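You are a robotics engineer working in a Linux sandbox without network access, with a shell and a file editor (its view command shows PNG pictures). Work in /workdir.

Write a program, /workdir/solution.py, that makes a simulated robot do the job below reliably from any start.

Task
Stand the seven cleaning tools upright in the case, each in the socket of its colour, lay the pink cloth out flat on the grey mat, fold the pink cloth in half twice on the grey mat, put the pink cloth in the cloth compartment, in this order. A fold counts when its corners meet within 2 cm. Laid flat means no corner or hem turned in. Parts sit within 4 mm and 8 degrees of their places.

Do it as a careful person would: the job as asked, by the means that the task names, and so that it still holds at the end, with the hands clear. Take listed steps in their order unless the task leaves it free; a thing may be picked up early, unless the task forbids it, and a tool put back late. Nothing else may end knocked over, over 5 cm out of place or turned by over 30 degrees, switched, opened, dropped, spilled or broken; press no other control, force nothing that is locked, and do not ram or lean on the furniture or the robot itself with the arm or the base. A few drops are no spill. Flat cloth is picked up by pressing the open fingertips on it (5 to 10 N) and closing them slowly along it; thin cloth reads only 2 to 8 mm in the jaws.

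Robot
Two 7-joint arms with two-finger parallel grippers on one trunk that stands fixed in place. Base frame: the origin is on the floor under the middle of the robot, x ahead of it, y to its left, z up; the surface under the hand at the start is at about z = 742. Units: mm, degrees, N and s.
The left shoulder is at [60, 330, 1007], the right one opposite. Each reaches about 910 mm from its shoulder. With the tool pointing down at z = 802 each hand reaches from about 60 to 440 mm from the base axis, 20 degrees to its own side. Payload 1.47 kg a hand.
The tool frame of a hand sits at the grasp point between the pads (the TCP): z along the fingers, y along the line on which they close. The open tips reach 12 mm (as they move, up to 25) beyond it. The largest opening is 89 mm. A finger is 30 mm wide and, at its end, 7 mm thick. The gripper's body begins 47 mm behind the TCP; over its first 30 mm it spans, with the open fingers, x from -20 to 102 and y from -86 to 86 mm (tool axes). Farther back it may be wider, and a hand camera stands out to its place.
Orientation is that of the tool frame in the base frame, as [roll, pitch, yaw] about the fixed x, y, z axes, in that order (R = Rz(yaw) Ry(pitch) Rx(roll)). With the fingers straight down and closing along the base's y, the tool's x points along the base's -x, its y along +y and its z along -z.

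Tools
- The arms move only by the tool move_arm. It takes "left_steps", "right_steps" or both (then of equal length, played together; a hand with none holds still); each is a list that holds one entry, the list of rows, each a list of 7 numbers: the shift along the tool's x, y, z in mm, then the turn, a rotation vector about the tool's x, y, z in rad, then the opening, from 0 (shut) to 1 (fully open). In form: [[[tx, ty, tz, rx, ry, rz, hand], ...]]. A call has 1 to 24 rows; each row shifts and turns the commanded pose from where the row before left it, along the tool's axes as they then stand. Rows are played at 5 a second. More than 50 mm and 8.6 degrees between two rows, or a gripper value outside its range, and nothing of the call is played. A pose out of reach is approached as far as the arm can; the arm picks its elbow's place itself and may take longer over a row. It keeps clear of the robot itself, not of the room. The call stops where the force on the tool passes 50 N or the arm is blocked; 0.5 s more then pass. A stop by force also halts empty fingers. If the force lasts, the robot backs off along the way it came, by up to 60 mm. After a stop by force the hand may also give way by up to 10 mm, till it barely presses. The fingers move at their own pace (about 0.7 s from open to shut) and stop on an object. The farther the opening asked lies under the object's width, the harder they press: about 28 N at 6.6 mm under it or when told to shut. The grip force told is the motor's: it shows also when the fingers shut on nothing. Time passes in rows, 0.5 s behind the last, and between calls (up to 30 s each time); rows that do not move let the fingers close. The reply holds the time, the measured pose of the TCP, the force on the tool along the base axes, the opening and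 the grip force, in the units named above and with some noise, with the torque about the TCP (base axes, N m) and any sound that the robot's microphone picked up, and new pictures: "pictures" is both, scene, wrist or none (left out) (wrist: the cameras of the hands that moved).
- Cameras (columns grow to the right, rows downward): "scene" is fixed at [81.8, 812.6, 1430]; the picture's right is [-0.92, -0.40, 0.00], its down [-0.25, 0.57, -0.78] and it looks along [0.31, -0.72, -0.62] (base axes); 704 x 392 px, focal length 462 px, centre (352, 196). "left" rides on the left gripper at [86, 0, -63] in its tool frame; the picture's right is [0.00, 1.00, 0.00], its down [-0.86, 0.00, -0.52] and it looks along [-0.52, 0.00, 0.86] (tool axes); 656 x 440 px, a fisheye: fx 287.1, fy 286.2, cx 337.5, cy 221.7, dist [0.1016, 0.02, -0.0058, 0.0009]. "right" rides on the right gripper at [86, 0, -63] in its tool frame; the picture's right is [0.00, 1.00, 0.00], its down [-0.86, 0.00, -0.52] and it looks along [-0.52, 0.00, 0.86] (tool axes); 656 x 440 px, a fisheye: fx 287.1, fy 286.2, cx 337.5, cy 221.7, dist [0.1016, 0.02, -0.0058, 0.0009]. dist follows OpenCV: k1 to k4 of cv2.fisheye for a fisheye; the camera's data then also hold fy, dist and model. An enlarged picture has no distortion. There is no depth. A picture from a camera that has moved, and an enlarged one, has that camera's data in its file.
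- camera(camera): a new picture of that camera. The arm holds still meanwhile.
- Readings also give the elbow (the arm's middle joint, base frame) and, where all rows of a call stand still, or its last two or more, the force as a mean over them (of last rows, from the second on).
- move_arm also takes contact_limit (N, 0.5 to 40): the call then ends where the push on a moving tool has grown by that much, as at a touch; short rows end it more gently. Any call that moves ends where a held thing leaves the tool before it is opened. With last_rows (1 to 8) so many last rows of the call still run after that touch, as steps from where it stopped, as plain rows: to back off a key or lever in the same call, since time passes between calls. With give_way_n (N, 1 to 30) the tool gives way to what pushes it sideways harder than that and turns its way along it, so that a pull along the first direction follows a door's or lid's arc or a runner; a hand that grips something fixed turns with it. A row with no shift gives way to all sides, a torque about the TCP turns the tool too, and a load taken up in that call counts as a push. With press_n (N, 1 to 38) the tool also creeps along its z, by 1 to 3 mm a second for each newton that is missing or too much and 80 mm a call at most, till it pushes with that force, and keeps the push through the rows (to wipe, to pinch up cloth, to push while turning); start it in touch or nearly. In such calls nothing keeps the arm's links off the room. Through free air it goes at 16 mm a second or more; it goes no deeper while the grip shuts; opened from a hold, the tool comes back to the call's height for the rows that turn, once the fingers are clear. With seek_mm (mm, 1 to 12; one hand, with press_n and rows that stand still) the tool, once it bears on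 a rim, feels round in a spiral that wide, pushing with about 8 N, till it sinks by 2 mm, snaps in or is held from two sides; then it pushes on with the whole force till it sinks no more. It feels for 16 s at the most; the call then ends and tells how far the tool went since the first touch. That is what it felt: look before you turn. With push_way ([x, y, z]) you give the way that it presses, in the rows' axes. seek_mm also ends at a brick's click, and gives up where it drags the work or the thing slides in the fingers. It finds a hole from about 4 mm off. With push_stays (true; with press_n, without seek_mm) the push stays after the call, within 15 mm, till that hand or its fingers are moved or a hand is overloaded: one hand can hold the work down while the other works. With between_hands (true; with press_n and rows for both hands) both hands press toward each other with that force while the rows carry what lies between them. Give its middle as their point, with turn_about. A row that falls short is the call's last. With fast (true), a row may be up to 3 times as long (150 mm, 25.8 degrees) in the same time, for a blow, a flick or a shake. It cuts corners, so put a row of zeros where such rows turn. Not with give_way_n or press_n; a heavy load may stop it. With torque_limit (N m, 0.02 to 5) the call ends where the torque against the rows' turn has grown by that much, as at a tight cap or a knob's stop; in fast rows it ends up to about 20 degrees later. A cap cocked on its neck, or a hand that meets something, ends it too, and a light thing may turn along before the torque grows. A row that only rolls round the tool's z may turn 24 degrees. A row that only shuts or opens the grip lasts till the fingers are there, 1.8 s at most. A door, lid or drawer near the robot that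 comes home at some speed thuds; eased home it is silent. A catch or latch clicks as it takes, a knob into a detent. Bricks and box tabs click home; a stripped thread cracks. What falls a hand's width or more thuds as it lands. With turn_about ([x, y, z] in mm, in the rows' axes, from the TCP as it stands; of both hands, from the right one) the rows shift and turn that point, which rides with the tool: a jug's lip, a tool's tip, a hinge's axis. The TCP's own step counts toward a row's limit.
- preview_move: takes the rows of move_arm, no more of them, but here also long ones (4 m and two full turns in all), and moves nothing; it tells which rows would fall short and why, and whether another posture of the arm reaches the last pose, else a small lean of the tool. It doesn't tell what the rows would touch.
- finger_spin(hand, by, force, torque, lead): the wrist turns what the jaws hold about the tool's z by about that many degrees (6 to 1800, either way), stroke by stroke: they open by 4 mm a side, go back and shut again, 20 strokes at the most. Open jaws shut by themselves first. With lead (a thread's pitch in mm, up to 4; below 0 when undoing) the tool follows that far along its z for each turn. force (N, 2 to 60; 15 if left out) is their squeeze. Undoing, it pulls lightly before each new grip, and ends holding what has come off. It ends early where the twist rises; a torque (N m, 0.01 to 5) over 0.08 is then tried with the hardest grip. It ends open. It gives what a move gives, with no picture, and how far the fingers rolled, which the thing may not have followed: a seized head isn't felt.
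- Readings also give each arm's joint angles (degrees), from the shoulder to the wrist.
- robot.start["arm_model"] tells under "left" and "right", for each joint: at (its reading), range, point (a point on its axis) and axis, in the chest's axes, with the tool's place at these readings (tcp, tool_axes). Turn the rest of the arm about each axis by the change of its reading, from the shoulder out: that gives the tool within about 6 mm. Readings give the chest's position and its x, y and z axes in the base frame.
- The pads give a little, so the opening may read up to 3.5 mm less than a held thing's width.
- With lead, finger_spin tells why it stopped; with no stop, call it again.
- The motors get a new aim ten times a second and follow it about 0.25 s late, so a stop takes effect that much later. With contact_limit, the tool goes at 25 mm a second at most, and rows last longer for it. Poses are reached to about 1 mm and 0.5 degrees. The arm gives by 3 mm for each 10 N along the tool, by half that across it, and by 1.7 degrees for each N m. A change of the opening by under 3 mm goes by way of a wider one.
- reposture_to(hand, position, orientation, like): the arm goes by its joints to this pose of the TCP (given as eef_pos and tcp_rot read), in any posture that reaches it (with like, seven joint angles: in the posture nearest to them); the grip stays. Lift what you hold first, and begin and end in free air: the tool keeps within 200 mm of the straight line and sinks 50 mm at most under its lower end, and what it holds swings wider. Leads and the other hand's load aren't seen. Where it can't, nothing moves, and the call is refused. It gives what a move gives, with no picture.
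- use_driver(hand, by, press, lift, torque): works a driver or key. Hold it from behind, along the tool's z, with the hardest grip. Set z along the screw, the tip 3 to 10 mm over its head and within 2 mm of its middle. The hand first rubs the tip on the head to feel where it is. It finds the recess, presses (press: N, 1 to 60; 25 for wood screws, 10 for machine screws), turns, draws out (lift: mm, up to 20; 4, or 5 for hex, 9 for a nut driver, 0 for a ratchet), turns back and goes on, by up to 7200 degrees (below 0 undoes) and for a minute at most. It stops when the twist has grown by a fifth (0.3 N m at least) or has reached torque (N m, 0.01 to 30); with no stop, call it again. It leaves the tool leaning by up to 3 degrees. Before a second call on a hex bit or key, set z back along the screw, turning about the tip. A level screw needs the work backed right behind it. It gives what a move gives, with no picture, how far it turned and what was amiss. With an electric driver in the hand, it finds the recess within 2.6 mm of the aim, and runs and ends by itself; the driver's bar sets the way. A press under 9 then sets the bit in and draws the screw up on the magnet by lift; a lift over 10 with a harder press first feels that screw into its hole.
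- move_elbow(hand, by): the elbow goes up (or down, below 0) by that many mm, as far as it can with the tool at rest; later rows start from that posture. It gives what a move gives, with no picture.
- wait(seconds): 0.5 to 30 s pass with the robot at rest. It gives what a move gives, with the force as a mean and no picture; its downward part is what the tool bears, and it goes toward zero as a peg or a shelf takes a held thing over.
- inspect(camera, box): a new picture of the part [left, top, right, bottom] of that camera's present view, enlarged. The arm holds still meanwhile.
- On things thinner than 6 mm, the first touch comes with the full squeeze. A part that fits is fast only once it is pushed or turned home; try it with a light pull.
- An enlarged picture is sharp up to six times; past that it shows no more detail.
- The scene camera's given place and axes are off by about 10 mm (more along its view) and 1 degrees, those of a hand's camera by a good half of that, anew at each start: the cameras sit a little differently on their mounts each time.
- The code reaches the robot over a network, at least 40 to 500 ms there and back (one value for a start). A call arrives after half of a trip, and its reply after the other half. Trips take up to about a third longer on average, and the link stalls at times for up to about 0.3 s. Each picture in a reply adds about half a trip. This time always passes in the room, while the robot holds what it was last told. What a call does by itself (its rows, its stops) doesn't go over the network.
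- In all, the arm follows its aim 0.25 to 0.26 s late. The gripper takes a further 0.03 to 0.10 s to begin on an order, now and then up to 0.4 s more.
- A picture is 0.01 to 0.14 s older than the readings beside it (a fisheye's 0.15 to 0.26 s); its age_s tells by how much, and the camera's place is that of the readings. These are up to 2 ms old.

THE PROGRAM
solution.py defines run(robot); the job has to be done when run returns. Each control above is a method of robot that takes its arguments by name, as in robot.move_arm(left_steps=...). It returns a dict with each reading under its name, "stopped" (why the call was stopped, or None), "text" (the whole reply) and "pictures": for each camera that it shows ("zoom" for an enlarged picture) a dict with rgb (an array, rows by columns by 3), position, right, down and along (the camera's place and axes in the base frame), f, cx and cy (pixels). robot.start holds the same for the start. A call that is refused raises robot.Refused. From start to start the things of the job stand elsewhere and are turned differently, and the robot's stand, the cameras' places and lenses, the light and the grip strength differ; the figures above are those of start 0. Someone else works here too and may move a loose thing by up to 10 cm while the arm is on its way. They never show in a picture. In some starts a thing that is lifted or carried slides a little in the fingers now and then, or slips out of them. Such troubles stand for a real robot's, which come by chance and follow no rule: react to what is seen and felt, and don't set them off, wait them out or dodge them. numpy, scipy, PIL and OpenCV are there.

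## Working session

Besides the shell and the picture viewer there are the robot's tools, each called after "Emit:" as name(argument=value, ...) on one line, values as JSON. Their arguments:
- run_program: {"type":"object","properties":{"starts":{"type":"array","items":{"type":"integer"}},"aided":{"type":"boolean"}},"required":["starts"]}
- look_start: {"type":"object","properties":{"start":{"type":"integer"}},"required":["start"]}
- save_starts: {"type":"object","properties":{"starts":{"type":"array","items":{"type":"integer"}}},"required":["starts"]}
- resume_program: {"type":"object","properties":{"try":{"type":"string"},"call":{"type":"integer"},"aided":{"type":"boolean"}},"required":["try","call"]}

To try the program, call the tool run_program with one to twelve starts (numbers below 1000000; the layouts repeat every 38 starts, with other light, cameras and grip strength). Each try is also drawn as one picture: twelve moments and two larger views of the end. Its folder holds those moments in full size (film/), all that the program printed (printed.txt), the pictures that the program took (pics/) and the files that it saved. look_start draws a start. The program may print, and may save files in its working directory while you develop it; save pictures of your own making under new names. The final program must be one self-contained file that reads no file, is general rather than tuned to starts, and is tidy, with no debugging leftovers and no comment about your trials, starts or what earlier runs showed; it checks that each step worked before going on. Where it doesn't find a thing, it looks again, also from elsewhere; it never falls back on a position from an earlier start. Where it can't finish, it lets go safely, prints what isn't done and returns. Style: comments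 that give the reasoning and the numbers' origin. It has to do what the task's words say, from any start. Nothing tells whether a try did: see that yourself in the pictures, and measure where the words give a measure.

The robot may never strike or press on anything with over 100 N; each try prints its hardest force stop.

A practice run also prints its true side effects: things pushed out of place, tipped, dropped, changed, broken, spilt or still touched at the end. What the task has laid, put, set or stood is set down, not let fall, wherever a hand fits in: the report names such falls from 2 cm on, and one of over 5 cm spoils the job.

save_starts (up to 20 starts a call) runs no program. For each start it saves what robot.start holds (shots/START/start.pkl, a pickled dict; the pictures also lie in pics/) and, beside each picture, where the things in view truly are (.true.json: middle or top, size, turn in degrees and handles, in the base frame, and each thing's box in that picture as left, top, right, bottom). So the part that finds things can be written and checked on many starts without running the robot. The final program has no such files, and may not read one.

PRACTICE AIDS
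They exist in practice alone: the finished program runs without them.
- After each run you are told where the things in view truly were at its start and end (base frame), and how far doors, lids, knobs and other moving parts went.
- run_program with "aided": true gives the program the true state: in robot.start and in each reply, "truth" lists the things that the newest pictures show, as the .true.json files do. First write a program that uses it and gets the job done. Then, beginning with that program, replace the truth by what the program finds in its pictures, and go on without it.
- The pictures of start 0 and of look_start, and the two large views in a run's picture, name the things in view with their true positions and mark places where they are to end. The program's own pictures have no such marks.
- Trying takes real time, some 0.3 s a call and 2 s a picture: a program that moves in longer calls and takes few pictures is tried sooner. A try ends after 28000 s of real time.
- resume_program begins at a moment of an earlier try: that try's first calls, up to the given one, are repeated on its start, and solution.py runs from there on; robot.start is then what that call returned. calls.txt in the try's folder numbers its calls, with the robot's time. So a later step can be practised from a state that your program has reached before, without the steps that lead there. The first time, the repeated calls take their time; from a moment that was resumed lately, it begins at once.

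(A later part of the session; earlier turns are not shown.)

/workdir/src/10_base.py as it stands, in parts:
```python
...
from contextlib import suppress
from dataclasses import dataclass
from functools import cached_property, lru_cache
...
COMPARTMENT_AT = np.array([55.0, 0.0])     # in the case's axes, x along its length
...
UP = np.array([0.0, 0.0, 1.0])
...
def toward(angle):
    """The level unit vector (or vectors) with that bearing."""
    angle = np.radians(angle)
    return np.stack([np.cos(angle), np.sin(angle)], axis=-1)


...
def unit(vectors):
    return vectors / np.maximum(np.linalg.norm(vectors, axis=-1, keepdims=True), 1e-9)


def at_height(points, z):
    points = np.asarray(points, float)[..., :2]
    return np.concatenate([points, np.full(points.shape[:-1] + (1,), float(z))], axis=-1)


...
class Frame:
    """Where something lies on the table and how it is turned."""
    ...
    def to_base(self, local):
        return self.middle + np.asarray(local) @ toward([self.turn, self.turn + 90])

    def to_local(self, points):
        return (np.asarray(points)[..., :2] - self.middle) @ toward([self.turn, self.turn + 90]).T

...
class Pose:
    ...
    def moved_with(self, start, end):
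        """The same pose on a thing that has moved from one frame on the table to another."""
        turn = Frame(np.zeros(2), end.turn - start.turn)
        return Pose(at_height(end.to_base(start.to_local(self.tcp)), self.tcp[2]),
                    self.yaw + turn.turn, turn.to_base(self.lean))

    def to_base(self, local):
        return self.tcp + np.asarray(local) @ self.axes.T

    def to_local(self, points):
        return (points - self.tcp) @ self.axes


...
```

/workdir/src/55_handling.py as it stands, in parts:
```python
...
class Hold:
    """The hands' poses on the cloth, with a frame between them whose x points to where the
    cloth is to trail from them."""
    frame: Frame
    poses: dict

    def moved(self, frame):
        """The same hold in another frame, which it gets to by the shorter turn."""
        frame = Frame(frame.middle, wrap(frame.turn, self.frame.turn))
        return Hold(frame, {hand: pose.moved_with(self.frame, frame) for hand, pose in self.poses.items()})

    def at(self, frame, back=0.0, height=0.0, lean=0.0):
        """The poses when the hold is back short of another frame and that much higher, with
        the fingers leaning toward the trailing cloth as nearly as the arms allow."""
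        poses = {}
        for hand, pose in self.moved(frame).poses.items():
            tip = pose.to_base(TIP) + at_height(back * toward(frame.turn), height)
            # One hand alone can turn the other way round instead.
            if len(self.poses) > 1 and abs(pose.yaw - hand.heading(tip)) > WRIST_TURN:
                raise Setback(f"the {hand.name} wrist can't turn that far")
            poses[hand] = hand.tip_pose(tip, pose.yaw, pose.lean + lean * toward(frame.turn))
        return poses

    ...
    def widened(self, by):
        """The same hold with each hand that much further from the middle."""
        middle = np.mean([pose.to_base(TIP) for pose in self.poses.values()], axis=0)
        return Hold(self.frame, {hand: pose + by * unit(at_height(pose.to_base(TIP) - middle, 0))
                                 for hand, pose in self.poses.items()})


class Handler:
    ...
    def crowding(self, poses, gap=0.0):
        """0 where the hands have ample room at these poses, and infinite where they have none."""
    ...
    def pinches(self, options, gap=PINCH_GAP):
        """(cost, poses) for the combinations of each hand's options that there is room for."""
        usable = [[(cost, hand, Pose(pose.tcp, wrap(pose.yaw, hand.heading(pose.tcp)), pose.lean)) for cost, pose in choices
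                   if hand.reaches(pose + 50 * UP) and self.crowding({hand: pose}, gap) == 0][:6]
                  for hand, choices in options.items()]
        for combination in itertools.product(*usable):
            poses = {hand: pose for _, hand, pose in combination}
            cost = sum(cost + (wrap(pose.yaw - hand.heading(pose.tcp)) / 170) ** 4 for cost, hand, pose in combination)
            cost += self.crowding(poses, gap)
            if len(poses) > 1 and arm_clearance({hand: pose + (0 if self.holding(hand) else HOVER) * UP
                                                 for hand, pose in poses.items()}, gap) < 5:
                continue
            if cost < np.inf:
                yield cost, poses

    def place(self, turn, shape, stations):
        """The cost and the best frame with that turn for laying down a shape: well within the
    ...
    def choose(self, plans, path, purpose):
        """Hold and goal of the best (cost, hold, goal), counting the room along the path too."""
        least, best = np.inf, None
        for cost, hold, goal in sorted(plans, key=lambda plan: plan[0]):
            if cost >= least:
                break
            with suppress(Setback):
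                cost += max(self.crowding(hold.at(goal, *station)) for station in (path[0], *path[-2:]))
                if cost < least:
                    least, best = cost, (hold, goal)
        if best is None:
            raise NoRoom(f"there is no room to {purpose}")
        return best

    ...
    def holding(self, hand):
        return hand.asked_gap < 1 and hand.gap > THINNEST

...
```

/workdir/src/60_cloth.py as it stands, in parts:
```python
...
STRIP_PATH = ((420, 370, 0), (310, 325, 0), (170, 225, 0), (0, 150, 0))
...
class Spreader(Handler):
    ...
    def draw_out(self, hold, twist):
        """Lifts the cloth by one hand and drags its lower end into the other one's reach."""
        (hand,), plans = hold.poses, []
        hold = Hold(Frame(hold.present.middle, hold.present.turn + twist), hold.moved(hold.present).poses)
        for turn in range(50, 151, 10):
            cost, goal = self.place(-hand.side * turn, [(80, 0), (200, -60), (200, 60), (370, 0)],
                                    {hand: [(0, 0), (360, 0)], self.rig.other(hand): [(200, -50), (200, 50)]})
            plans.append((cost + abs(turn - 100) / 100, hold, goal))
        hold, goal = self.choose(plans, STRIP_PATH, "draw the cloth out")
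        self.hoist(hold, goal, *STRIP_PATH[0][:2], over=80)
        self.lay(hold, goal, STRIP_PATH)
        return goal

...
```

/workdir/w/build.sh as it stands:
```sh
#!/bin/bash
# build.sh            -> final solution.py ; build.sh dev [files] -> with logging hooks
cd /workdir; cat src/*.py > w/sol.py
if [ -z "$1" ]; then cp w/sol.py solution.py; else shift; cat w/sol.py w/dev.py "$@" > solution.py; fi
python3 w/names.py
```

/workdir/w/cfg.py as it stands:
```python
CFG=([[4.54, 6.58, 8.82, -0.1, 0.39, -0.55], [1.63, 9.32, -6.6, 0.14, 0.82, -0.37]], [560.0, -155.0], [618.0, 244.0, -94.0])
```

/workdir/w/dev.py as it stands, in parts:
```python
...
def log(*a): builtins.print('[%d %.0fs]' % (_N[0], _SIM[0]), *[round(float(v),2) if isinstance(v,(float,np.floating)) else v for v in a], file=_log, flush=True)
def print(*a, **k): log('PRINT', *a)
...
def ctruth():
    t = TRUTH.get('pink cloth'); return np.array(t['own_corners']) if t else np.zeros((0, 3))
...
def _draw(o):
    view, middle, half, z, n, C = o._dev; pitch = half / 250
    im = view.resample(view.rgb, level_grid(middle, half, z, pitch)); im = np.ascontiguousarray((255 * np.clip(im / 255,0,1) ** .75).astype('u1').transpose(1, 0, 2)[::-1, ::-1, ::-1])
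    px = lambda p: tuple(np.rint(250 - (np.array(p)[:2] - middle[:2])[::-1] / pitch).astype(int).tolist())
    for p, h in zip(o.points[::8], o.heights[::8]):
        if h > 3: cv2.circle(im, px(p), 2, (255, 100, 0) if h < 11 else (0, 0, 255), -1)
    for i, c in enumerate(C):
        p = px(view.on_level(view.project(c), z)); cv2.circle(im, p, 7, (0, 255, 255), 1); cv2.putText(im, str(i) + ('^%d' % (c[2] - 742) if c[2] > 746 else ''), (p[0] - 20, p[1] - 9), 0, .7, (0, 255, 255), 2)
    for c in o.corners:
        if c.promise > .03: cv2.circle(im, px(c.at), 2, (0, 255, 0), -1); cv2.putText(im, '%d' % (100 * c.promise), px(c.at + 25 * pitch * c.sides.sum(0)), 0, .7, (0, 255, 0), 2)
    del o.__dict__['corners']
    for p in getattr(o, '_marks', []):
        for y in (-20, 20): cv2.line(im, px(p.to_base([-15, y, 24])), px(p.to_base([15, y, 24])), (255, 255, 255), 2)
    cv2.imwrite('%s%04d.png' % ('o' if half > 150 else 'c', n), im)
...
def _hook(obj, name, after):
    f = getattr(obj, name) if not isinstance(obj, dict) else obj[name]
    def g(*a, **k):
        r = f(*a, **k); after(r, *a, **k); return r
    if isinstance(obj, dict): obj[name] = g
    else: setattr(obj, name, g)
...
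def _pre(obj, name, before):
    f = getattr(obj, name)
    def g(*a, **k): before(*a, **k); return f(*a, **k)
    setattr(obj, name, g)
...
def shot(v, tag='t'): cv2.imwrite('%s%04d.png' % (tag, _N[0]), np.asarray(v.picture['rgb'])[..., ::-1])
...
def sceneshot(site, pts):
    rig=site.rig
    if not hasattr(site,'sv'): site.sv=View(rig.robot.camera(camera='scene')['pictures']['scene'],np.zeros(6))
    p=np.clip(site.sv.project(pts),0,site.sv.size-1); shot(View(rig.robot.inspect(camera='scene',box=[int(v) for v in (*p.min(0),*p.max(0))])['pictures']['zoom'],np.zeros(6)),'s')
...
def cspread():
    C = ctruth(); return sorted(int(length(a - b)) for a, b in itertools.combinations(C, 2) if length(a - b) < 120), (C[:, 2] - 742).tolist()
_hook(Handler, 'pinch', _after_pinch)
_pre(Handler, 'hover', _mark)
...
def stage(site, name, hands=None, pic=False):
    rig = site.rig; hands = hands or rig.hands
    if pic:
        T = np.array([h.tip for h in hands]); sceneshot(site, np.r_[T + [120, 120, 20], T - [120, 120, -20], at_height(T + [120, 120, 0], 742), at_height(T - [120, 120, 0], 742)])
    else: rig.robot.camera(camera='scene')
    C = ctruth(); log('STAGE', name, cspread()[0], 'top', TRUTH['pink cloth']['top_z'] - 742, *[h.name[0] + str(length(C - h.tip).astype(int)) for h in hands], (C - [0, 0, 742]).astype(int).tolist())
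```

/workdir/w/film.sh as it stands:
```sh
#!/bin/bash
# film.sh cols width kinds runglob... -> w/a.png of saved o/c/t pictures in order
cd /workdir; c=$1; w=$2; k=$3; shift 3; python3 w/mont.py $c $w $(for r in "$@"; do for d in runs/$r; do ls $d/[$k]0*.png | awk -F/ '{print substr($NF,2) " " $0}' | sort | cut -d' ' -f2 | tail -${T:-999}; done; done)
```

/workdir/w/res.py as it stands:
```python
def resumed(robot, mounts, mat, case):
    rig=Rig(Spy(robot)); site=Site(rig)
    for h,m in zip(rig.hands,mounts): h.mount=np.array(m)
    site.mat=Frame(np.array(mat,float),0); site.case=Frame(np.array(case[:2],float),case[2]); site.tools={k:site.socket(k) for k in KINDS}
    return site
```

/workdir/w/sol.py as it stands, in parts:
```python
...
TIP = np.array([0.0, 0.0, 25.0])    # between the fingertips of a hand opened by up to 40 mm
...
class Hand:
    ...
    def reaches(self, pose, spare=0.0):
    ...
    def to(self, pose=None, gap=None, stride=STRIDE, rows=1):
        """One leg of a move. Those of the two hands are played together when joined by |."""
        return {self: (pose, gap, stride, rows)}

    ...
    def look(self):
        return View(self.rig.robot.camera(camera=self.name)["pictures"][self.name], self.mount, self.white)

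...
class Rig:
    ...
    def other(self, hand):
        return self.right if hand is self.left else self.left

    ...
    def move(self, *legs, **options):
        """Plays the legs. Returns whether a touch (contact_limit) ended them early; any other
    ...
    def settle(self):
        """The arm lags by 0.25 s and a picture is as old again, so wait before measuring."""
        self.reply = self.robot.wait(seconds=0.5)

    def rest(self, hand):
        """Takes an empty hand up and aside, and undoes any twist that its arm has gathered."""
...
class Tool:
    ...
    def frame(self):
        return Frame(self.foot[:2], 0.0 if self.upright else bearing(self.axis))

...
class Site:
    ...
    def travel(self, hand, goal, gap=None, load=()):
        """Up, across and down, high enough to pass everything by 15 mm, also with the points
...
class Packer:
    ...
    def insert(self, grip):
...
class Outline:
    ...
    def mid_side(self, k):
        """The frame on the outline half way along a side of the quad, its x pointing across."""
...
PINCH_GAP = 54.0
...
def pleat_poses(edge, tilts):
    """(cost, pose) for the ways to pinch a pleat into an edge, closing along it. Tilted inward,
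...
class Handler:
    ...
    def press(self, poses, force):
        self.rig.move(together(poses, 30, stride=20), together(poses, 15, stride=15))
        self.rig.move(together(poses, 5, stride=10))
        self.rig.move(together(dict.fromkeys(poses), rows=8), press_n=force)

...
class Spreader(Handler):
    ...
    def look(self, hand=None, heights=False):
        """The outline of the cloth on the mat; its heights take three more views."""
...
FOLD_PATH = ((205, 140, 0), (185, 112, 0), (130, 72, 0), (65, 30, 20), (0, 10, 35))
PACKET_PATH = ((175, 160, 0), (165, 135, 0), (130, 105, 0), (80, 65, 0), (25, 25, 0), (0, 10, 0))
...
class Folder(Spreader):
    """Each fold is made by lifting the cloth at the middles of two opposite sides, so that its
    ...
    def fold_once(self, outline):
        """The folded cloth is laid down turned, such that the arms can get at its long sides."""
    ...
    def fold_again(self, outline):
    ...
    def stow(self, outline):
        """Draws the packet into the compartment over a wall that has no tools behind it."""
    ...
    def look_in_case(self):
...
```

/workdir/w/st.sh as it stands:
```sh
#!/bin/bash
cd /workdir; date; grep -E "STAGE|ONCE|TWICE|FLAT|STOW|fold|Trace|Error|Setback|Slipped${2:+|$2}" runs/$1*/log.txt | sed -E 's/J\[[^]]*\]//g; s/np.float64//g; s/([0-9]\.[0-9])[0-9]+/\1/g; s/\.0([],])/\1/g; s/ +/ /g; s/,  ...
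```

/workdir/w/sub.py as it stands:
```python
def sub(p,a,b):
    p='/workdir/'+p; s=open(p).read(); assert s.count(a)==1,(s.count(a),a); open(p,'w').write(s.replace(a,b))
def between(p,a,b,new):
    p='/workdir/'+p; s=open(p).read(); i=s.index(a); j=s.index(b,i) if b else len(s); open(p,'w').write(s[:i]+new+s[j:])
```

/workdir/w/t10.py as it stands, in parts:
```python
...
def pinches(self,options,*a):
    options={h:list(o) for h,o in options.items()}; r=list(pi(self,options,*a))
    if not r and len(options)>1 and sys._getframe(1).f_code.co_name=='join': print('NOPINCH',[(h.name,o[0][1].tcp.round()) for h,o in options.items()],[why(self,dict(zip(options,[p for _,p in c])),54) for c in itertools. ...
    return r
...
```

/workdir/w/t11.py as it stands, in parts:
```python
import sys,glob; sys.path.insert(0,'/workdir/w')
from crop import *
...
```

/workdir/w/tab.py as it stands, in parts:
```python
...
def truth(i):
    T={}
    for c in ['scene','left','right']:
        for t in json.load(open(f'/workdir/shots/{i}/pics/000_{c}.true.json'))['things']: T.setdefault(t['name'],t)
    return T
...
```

```bash
cd /workdir; python3 - <<'E'
import sys; sys.path.insert(0,'/workdir/w')
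from sub import *
sub('src/55_handling.py',"if hand.reaches(pose + 50 * UP) and self.crowding({hand: pose}, gap) == 0][:6]","if self.holding(hand) or hand.reaches(pose + 50 * UP) and self.crowding({hand: pose}, gap) == 0][:6]")
sub('src/55_handling.py','''    cloth is to trail from them."""
    frame: Frame
    poses: dict
''','''    cloth is to trail from them, and the share of a path's lean that there is room for."""
    frame: Frame
    poses: dict
    leaning: float = 1.0
''')
sub('src/55_handling.py',"return Hold(frame, {hand: pose.moved_with(self.frame, frame) for hand, pose in self.poses.items()})","return Hold(frame, {hand: pose.moved_with(self.frame, frame) for hand, pose in self.poses.items()}, self.leaning)")
sub('src/55_handling.py',"pose.lean + lean * toward(frame.turn))","pose.lean + self.leaning * lean * toward(frame.turn))")
sub('src/55_handling.py','''        return Hold(self.frame, {hand: pose + by * unit(at_height(pose.to_base(TIP) - middle, 0))
                                 for hand, pose in self.poses.items()})''','''        return replace(self, poses={hand: pose + by * unit(at_height(pose.to_base(TIP) - middle, 0))
                                    for hand, pose in self.poses.items()})''')
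sub('src/55_handling.py','''        least, best = np.inf, None
''','''        least, best = np.inf, None
        plans = [(cost + 4 * (1 - leaning), replace(hold, leaning=leaning), goal)
                 for cost, hold, goal in plans for leaning in (1, 0.6, 0.2)]
''')
sub('src/10_base.py',"from dataclasses import dataclass","from dataclasses import dataclass, replace")
between('src/60_cloth.py','        (hand,), plans = hold.poses, []','        hold, goal = self.choose(plans, STRIP_PATH','''        (hand,), hold, plans = hold.poses, hold.moved(hold.present), []
        for turn in range(50, 151, 10):
            cost, goal = self.place(-hand.side * turn, [(80, 0), (200, -60), (200, 60), (370, 0)],
                                    {hand: [(0, 0), (360, 0)], self.rig.other(hand): [(200, -50), (200, 50)]})
            plans += [(cost + abs(turn - 100) / 100 + abs(off) / 30,
                       Hold(Frame(hold.frame.middle, hold.frame.turn + twist + off), hold.poses), goal)
                      for off in range(-60, 61, 20)]
''')
E
w/build.sh; cd w; (python3 t9.py 13 18 12 37 > /tmp/a &  python3 t9.py 0 11 9 22; wait; cat /tmp/a); python3 - <<'E'
from tab import truth
import numpy as np
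for s in range(38):
    T=truth(s); c=T['pink cloth']; m=np.array(T.get('grey mat',{'top':[660,-255]})['top'][:2]); print(s,[(i,(np.array(p[:2])-m).astype(int).tolist()) for i,p in enumerate(c['own_corners']) if p[2]<745 and np.linalg.norm(np.array(p[:2])-c['centre'][:2])>85],end='; ')
E
```

```text
UNDEFINED {'log'}
0 [ 410. -155.] anchor right 1 [415 -146] @[105 -185]/120 [0] clr164 @[150  0]/-170 [15, 15] clr59 @[-45  0]/0 [14, 14] | @[85 25]/-180 [15, 14] | fold1 0 60 [0 0] @[-25 -45]/60 [33, 34] | fold2 150 165 [12 12] @[80 10]/165 [31, 36] | stow 165 -88 [0] @[183 386]/-88 [0] | sim 261 cpu 4
11 [610.  45.] anchor right 1 [593 138] @[75 -190]/120 [0] clr162 @[65 0]/170 [18, 10] clr76 @[-85 -10]/0 [15, 14] | @[45 0]/-180 [14, 14] | fold1 180 120 [0 0] @[15 -25]/120 [34, 22] | fold2 210 180 [12 20] @[35 -10]/-180 [34, 27] | stow 180 -186 [0] @[185 323]/174 [5] | sim 262 cpu 4
9 [ 510. -155.] anchor right 1 [515 -25] @[85 -175]/120 [0] clr162 @[110  0]/-180 [25, 15] clr75 @[-65  0]/5 [14, 15] | @[70 5]/-175 [14, 14] | fold1 5 60 [0 0] @[-25 -45]/60 [34, 34] | fold2 150 180 [20 12] @[50 0]/-180 [32, 40] | stow 180 -165 [0] @[133 335]/-165 [0] | sim 261 cpu 4
22 [ 610. -155.] anchor right 1 [567 -25] @[25 -170]/120 [0] clr110 @[45 0]/-180 [22, 13] clr78 @[-85 15]/0 [14, 15] | @[30 10]/-180 [14, 14] | fold1 0 70 [12 12] @[-35 -85]/70 [36, 36] | fold2 160 180 [20 12] @[-10 50]/-180 [30, 40] | stow 180 -78 [0] @[181 435]/-78 [5] | sim 270 cpu 5
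13 [ 410. -155.] anchor right 1 [471 -108] @[105 -185]/120 [0] clr164 @[150  0]/-170 [15, 15] clr58 @[-45  0]/0 [14, 14] | @[85 25]/-180 [15, 14] | fold1 0 60 [0 0] @[-25 -45]/60 [33, 34] | fold2 150 165 [12 12] @[80 10]/165 [31, 37] | stow 165 -14 [0] @[8 452]/-14 [0] | sim 264 cpu 4
18 [ 410. -155.] anchor right 1 [422 -144] @[105 -185]/120 [0] clr111 @[70 35]/140 [25, 22] clr48 @[-45  0]/0 [14, 14] | @[85 25]/-180 [15, 14] | fold1 0 60 [0 0] @[-25 -45]/60 [33, 34] | fold2 150 165 [12 12] @[80 10]/165 [31, 37] | stow 165 -19 [0] @[86 441]/-19 [0] | sim 271 cpu 4
12 [ 510. -155.] anchor right 1 [516 -37] @[85 -175]/120 [0] clr162 @[110  0]/-180 [25, 15] clr76 @[-65  0]/5 [14, 15] | @[70 5]/-175 [14, 14] | fold1 5 60 [0 0] @[-25 -45]/60 [34, 35] | fold2 150 180 [20 12] @[50 0]/-180 [32, 40] | stow 180 -201 [0] @[130 282]/159 [0] | sim 263 cpu 4
37 [ 560. -105.] anchor right 1 [598 -92] @[80 -175]/120 [0] clr165 @[65 0]/170 [25, 11] clr72 @[-70  0]/5 [14, 14] | @[45 0]/-180 [14, 14] | fold1 180 240 [0 12] @[25 45]/-120 [23, 37] | fold2 -210 -180 [12 20] @[45 5]/-180 [30, 38] | stow 180 -203 [0] @[107 273]/157 [0] | sim 262 cpu 4
0 []; 1 [(3, [32, 61])]; 2 [(3, [68, 52])]; 3 [(3, [74, 32])]; 4 [(3, [104, 145])]; 5 [(3, [118, 38])]; 6 [(3, [94, 95])]; 7 [(3, [92, 143])]; 8 [(3, [33, 73])]; 9 [(3, [50, 137])]; 10 [(3, [83, 30])]; 11 [(3, [21, 119])]; 12 [(3, [49, 134])]; 13 [(3, [106, 54])]; 14 [(3, [63, 111])]; 15 [(3, [22, 85])]; 16 []; 17 [(0, [-220, 242]), (3, [-127, 288])]; 18 [(3, [50, 37])]; 19 [(3, [38, 59])]; 20 [(3, [67, 63])]; 21 [(3, [-20, 111])]; 22 [(3, [-5, 155])]; 23 [(3, [90, 93])]; 24 [(3, [54, 135])]; 25 [(3, [3, 18])]; 26 []; 27 [(3, [34, 11])]; 28 [(3, [82, 161])]; 29 []; 30 [(3, [42, 44])]; 31 [(3, [43, 75])]; 32 [(3, [88, 76])]; 33 [(3, [91, 85])]; 34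 [(3, [92, 120])]; 35 [(3, [79, 98])]; 36 [(0, [-125, 36])]; 37 []; 
```

```bash
cd /workdir; cat > w/hooks.py <<'E'
def keep(v,h,tag='p'):
    pickle.dump(dict(pic={k: x for k, x in v.picture.items() if k != 'rgb'}, png=cv2.imencode('.png', v.picture['rgb'])[1], position=v.position, axes=v.axes, tip=h.tip, yaw=h.pose.yaw, truth=ctruth()), open(tag+'%04d.pkl' % _N[0], 'wb')); shot(v,tag)
_LAST=[None]
_hook(Hand,'look',lambda v,h:_LAST.__setitem__(0,v)); _hook(Hand,'look_closely',lambda v,h,p:_LAST.__setitem__(0,v))
_hook(Folder,'cloth_near',lambda r,s,h,f:keep(_LAST[0],h))
_hook(Folder,'edge_under',lambda r,s,h,f:(keep(_LAST[0],h,'e'),log('edge',r,f.to_local(ctruth()).astype(int).tolist())))
_pre(Handler,'lay',lambda s,hold,g,path:path is STRIP_PATH or (s.rig.settle(),stage(s.site,'hang',list(hold.poses),True)))
_hook(Handler,'lay',lambda r,s,hold,g,path:path in (FOLD_PATH,PACKET_PATH) and stage(s.site,'laid',list(hold.poses)))
E
cat > w/exp11.py <<'E'
def run(robot):
    site=resumed(robot,*CFG); f=Folder(site); rig=site.rig
    try:
        o=f.look(); log('FLAT',ctruth().tolist(),o.sides)
        f.fold_once(o); o=f.look(); log('ONCE',cspread(),o.sides,o.missing)
        f.fold_again(o); o=f.look(); log('TWICE',cspread(),o.sides,o.missing,ctruth().tolist())
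        f.stow(o); o=f.look_in_case(); log('STOWED',cspread(),o.sides,o.missing,site.case.to_local(o.quad)-COMPARTMENT_AT,ctruth().tolist())
    except Exception:
        log(traceback.format_exc())
E
sed -i "s/^_hook(Handler, 'pinch', _after_pinch)/_hook(Handler, 'gather', _after_pinch)/" w/dev.py; sed -i 's/for y in (-20, 20): cv2.line/for y in (-27, 27): cv2.line/' w/dev.py
w/build.sh dev w/cfg.py w/res.py w/hooks.py w/exp11.py
```

```text
(no output)
```

Emit:
resume_program(try="034_start7", call=138, aided=true)

```text
start 7: the program ran to its end; ended at 339 s after 35 calls; force stops 0; side effects: none; picture: runs/037_start7/film.png
truly, at the start (base frame, mm): black kit case middle [618.0, 244.0, 755.0], turned -94.0 degrees; blue screen spray middle [405.0, 447.0, 788.0], turned 42.0 degrees; red air duster middle [441.0, 161.0, 792.0], turned -107.0 degrees; purple dropper bottle middle [427.0, 94.0, 779.0], turned -81.0 degrees; yellow keyboard brush middle [385.0, 283.0, 783.0], turned -88.0 degrees; green gel pot middle [462.0, 235.0, 768.0], turned 141.0 degrees; orange swab tube middle [383.0, 205.0, 782.0], turned 174.0 degrees; teal lens pen middle [472.0, 94.0, 778.0], turned 41.0 degrees; pink cloth middle [587.0, -113.0, 760.0], its own corners [[494.0, -69.0, 757.0], [564.0, -99.0, 743.0], [570.0, -166.0, 765.0], [652.0, -12.0, 743.0]], 32% lying open; grey mat top [560.0, -155.0, 742.0], turned -90.0 degrees; cloth compartment top [615.0, 189.0, 746.0], turned -94.0 degrees
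truly, at the end (base frame, mm): black kit case middle [618.0, 244.0, 755.0], turned -94.0 degrees; blue screen spray middle [405.0, 447.0, 788.0], turned 42.0 degrees; red air duster middle [441.0, 161.0, 792.0], turned -107.0 degrees; purple dropper bottle middle [427.0, 94.0, 779.0], turned -81.0 degrees; yellow keyboard brush middle [385.0, 283.0, 783.0], turned -88.0 degrees; green gel pot middle [462.0, 235.0, 768.0], turned 141.0 degrees; orange swab tube middle [383.0, 205.0, 782.0], turned 174.0 degrees; teal lens pen middle [472.0, 94.0, 778.0], turned 41.0 degrees; pink cloth middle [554.0, -142.0, 746.0], its own corners [[688.0, -262.0, 746.0], [656.0, 6.0, 752.0], [420.0, -18.0, 743.0], [451.0, -293.0, 743.0]], 88% lying open; grey mat top [560.0, -155.0, 742.0], turned -90.0 degrees; cloth compartment top [615.0, 189.0, 746.0], turned -94.0 degrees; light switch rocker middle [886.0, -330.0, 1143.0], turned to 7.0 degrees (shut -7.0, open 7.0)
truly, parts that move: light switch rocker turns from -7 (shut) to 7 (open) degrees: 7 at the start, 7 to 7 on the way, 7 at the end
```

```bash
cd /workdir; w/st.sh 037 "even|bare|edge|pinched|stow|outline"; w/film.sh 6 290 oeps '037*'
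```

```text
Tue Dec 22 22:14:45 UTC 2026
[7 278s] outline area 0.9 open 0.9 top 755.0 truth [[705,-263,747],[678,5,752],[416,-18,743],[432,-292,743]]
[7 278s] FLAT [[705,-263,747],[678,5,752],[416,-18,743],[432,-292,743]] [274.9 272.3 266.5 275.1]
[7 278s] fold1 184.2 230.0 [(0.0),(0.0)]
[20 313s] pinched l 2.4 corner [-16.7 -103.9 13. ]
[22 315s] pinched r 2.6 corner [2.1 -119.3 22.2]
[25 317s] even? [7. -18.]
[35 337s] outline area 0.9 open 0.8 top 762.0 truth [[688,-262,746],[656,6,752],[420,-18,743],[451,-293,743]]
[35 337s] ONCE ([],[4,10,1,1]) [245. 278. 245.8 279.3] [4.2 2.9 3.2 2.5]
[35 337s] Traceback (most recent call last):
 f.fold_again(o); o=f.look(); log('TWICE',cspread(),o.sides,o.missing,ctruth().tolist())
 File "solution.py",line 1930,in fold_again
 spine,hems = (outline.mid_side(self.spine(outline) + k) for k in (0,2))
 spine,hems = (outline.mid_side(self.spine(outline) + k) for k in (0,2))
 return max(range(4),key=lambda k: np.cos(np.radians(outline.mid_side(k).turn - self.trail)))
 return max(range(4),key=lambda k: np.cos(np.radians(outline.mid_side(k).turn - self.trail)))
TypeError: unsupported operand type(s) for -: 'float' and 'NoneType'
```

View /workdir/w/a.png

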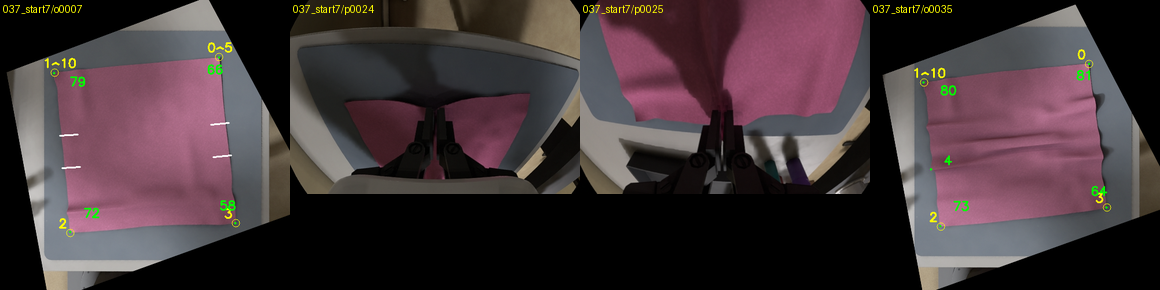

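```bash
cd /workdir; cat > w/exp12.py <<'E'
def film(f,hand,pose,force=8):
    rig=f.rig; site=f.site; site.travel(hand,pose+60*UP,PINCH_GAP); f.press({hand:pose},force); p=hand.tip
    def snap(): sceneshot(site,p+np.array([[60,0,-10],[-60,0,-10],[60,0,50],[-60,0,50]])); log('STAGE',hand.gap,(ctruth()-p)[1:3].astype(int).tolist())
    snap()
    for g in (46,38,28,18,8,0):
        rig.move(hand.to(gap=g,rows=2),press_n=force); snap()
    rig.move(hand.to(hand.pose+10*UP,stride=5),hand.to(hand.pose+30*UP,stride=15)); rig.settle(); snap()
def run(robot):
    site=resumed(robot,*CFG); f=Folder(site); rig=site.rig; L,R=rig.hands
    try:
        o=f.look(); rig.rest(R); e=max((o.mid_side(k) for k in range(4)),key=lambda e:e.middle[1])
        film(f,L,min(f.pinches({L:pleat_poses(e,(0,))}),key=lambda x:x[0])[1][L])
    except Exception:
        log(traceback.format_exc())
E
w/build.sh dev w/cfg.py w/res.py w/exp12.py
```

```text
(no output)
```

Emit:
resume_program(try="034_start7", call=138, aided=true)

```text
start 7: the program ran to its end; ended at 316 s after 30 calls; force stops 0; side effects: kit cloth is still touched; picture: runs/038_start7/film.png
truly, at the start (base frame, mm): black kit case middle [618.0, 244.0, 755.0], turned -94.0 degrees; blue screen spray middle [405.0, 447.0, 788.0], turned 42.0 degrees; red air duster middle [441.0, 161.0, 792.0], turned -107.0 degrees; purple dropper bottle middle [427.0, 94.0, 779.0], turned -81.0 degrees; yellow keyboard brush middle [385.0, 283.0, 783.0], turned -88.0 degrees; green gel pot middle [462.0, 235.0, 768.0], turned 141.0 degrees; orange swab tube middle [383.0, 205.0, 782.0], turned 174.0 degrees; teal lens pen middle [472.0, 94.0, 778.0], turned 41.0 degrees; pink cloth middle [587.0,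 -113.0, 760.0], its own corners [[494.0, -69.0, 757.0], [564.0, -99.0, 743.0], [570.0, -166.0, 765.0], [652.0, -12.0, 743.0]], 32% lying open; grey mat top [560.0, -155.0, 742.0], turned -90.0 degrees; cloth compartment top [615.0, 189.0, 746.0], turned -94.0 degrees
truly, at the end (base frame, mm): black kit case middle [618.0, 244.0, 755.0], turned -94.0 degrees; blue screen spray middle [405.0, 447.0, 788.0], turned 42.0 degrees; red air duster middle [441.0, 161.0, 792.0], turned -107.0 degrees; purple dropper bottle middle [427.0, 94.0, 779.0], turned -81.0 degrees; yellow keyboard brush middle [385.0, 283.0, 783.0], turned -88.0 degrees; green gel pot middle [462.0, 235.0, 768.0], turned 141.0 degrees; orange swab tube middle [383.0, 205.0, 782.0], turned 174.0 degrees; teal lens pen middle [472.0, 94.0, 778.0], turned 41.0 degrees; pink cloth middle [553.0, -140.0, 747.0], its own corners [[703.0, -254.0, 747.0], [651.0, 10.0, 752.0], [415.0, -16.0, 743.0], [432.0, -290.0, 743.0]], 93% lying open; grey mat top [560.0, -155.0, 742.0], turned -90.0 degrees; cloth compartment top [615.0, 189.0, 746.0], turned -94.0 degrees
truly, parts that move: light switch rocker turns from -7 (shut) to 7 (open) degrees: 7 at the start, 7 to 7 on the way, 7 at the end
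```

```bash
cd /workdir; w/st.sh 038 "press_n"; w/film.sh 4 440 s '038*'
```

```text
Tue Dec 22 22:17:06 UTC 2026
[13 294s] . e_arm 8 {'press_n': 8} 6r L [550.2 -16.9 765.8] F[-2. 2.9 6.9] M[-14 -5 5] rot[-0.2 -0.1] g54.4/2 
[15 294s] STAGE 54.4 [[127,21,11],[-134,-1,2]]
[16 296s] . e_arm 2 {'press_n': 8} 4r L [550.6 -17.5 767. ] F[-1.5 0.9 8.5] M[-10 -1 3] rot[0.1 -0.2] g45.5/4 
[17 296s] STAGE 45.5 [[127,21,11],[-135,-1,2]]
[18 298s] . e_arm 2 {'press_n': 8} 4r L [550.8 -18. 768. ] F[-0.9 -0.8 8.3] M[-13 -1 -2] rot[0.3 -0.2] g36.6/2 
[19 298s] STAGE 36.6 [[126,22,11],[-136,-1,2]]
[20 301s] . e_arm 2 {'press_n': 8} 6r L [550.6 -18.6 768.6] F[-2.7 -0.1 10.1] M[-7 0 1] rot[0.2 -0.2] g26.9/3 
[21 301s] STAGE 26.9 [[120,23,11],[-136,0,2]]
[22 303s] . e_arm 2 {'press_n': 8} 4r L [553.3 -17.9 768.9] F[1.7 0.1 8.1] M[6 9 -3] rot[0.1 -0.4] g16.5/2 
[23 303s] STAGE 16.5 [[117,23,11],[-136,0,2]]
[24 305s] . e_arm 2 {'press_n': 8} 3r L [553.2 -17.4 768.7] F[2.8 0.4 6.4] M[7 4 -1] rot[0.5 -0.6] g6.9/2 
[25 305s] STAGE 6.9 [[112,24,11],[-136,0,2]]
[26 312s] . e_arm 2 {'press_n': 8} 14r L [552.2 -17.9 768.4] F[-0.5 0.1 8.1] M[-2 2 5] rot[0.1 -0.2] g3.0/10 
[27 312s] STAGE 3.0 [[106,24,11],[-136,0,2]]
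[30 315s] STAGE 2.4 [[100,26,11],[-135,0,2]]
```

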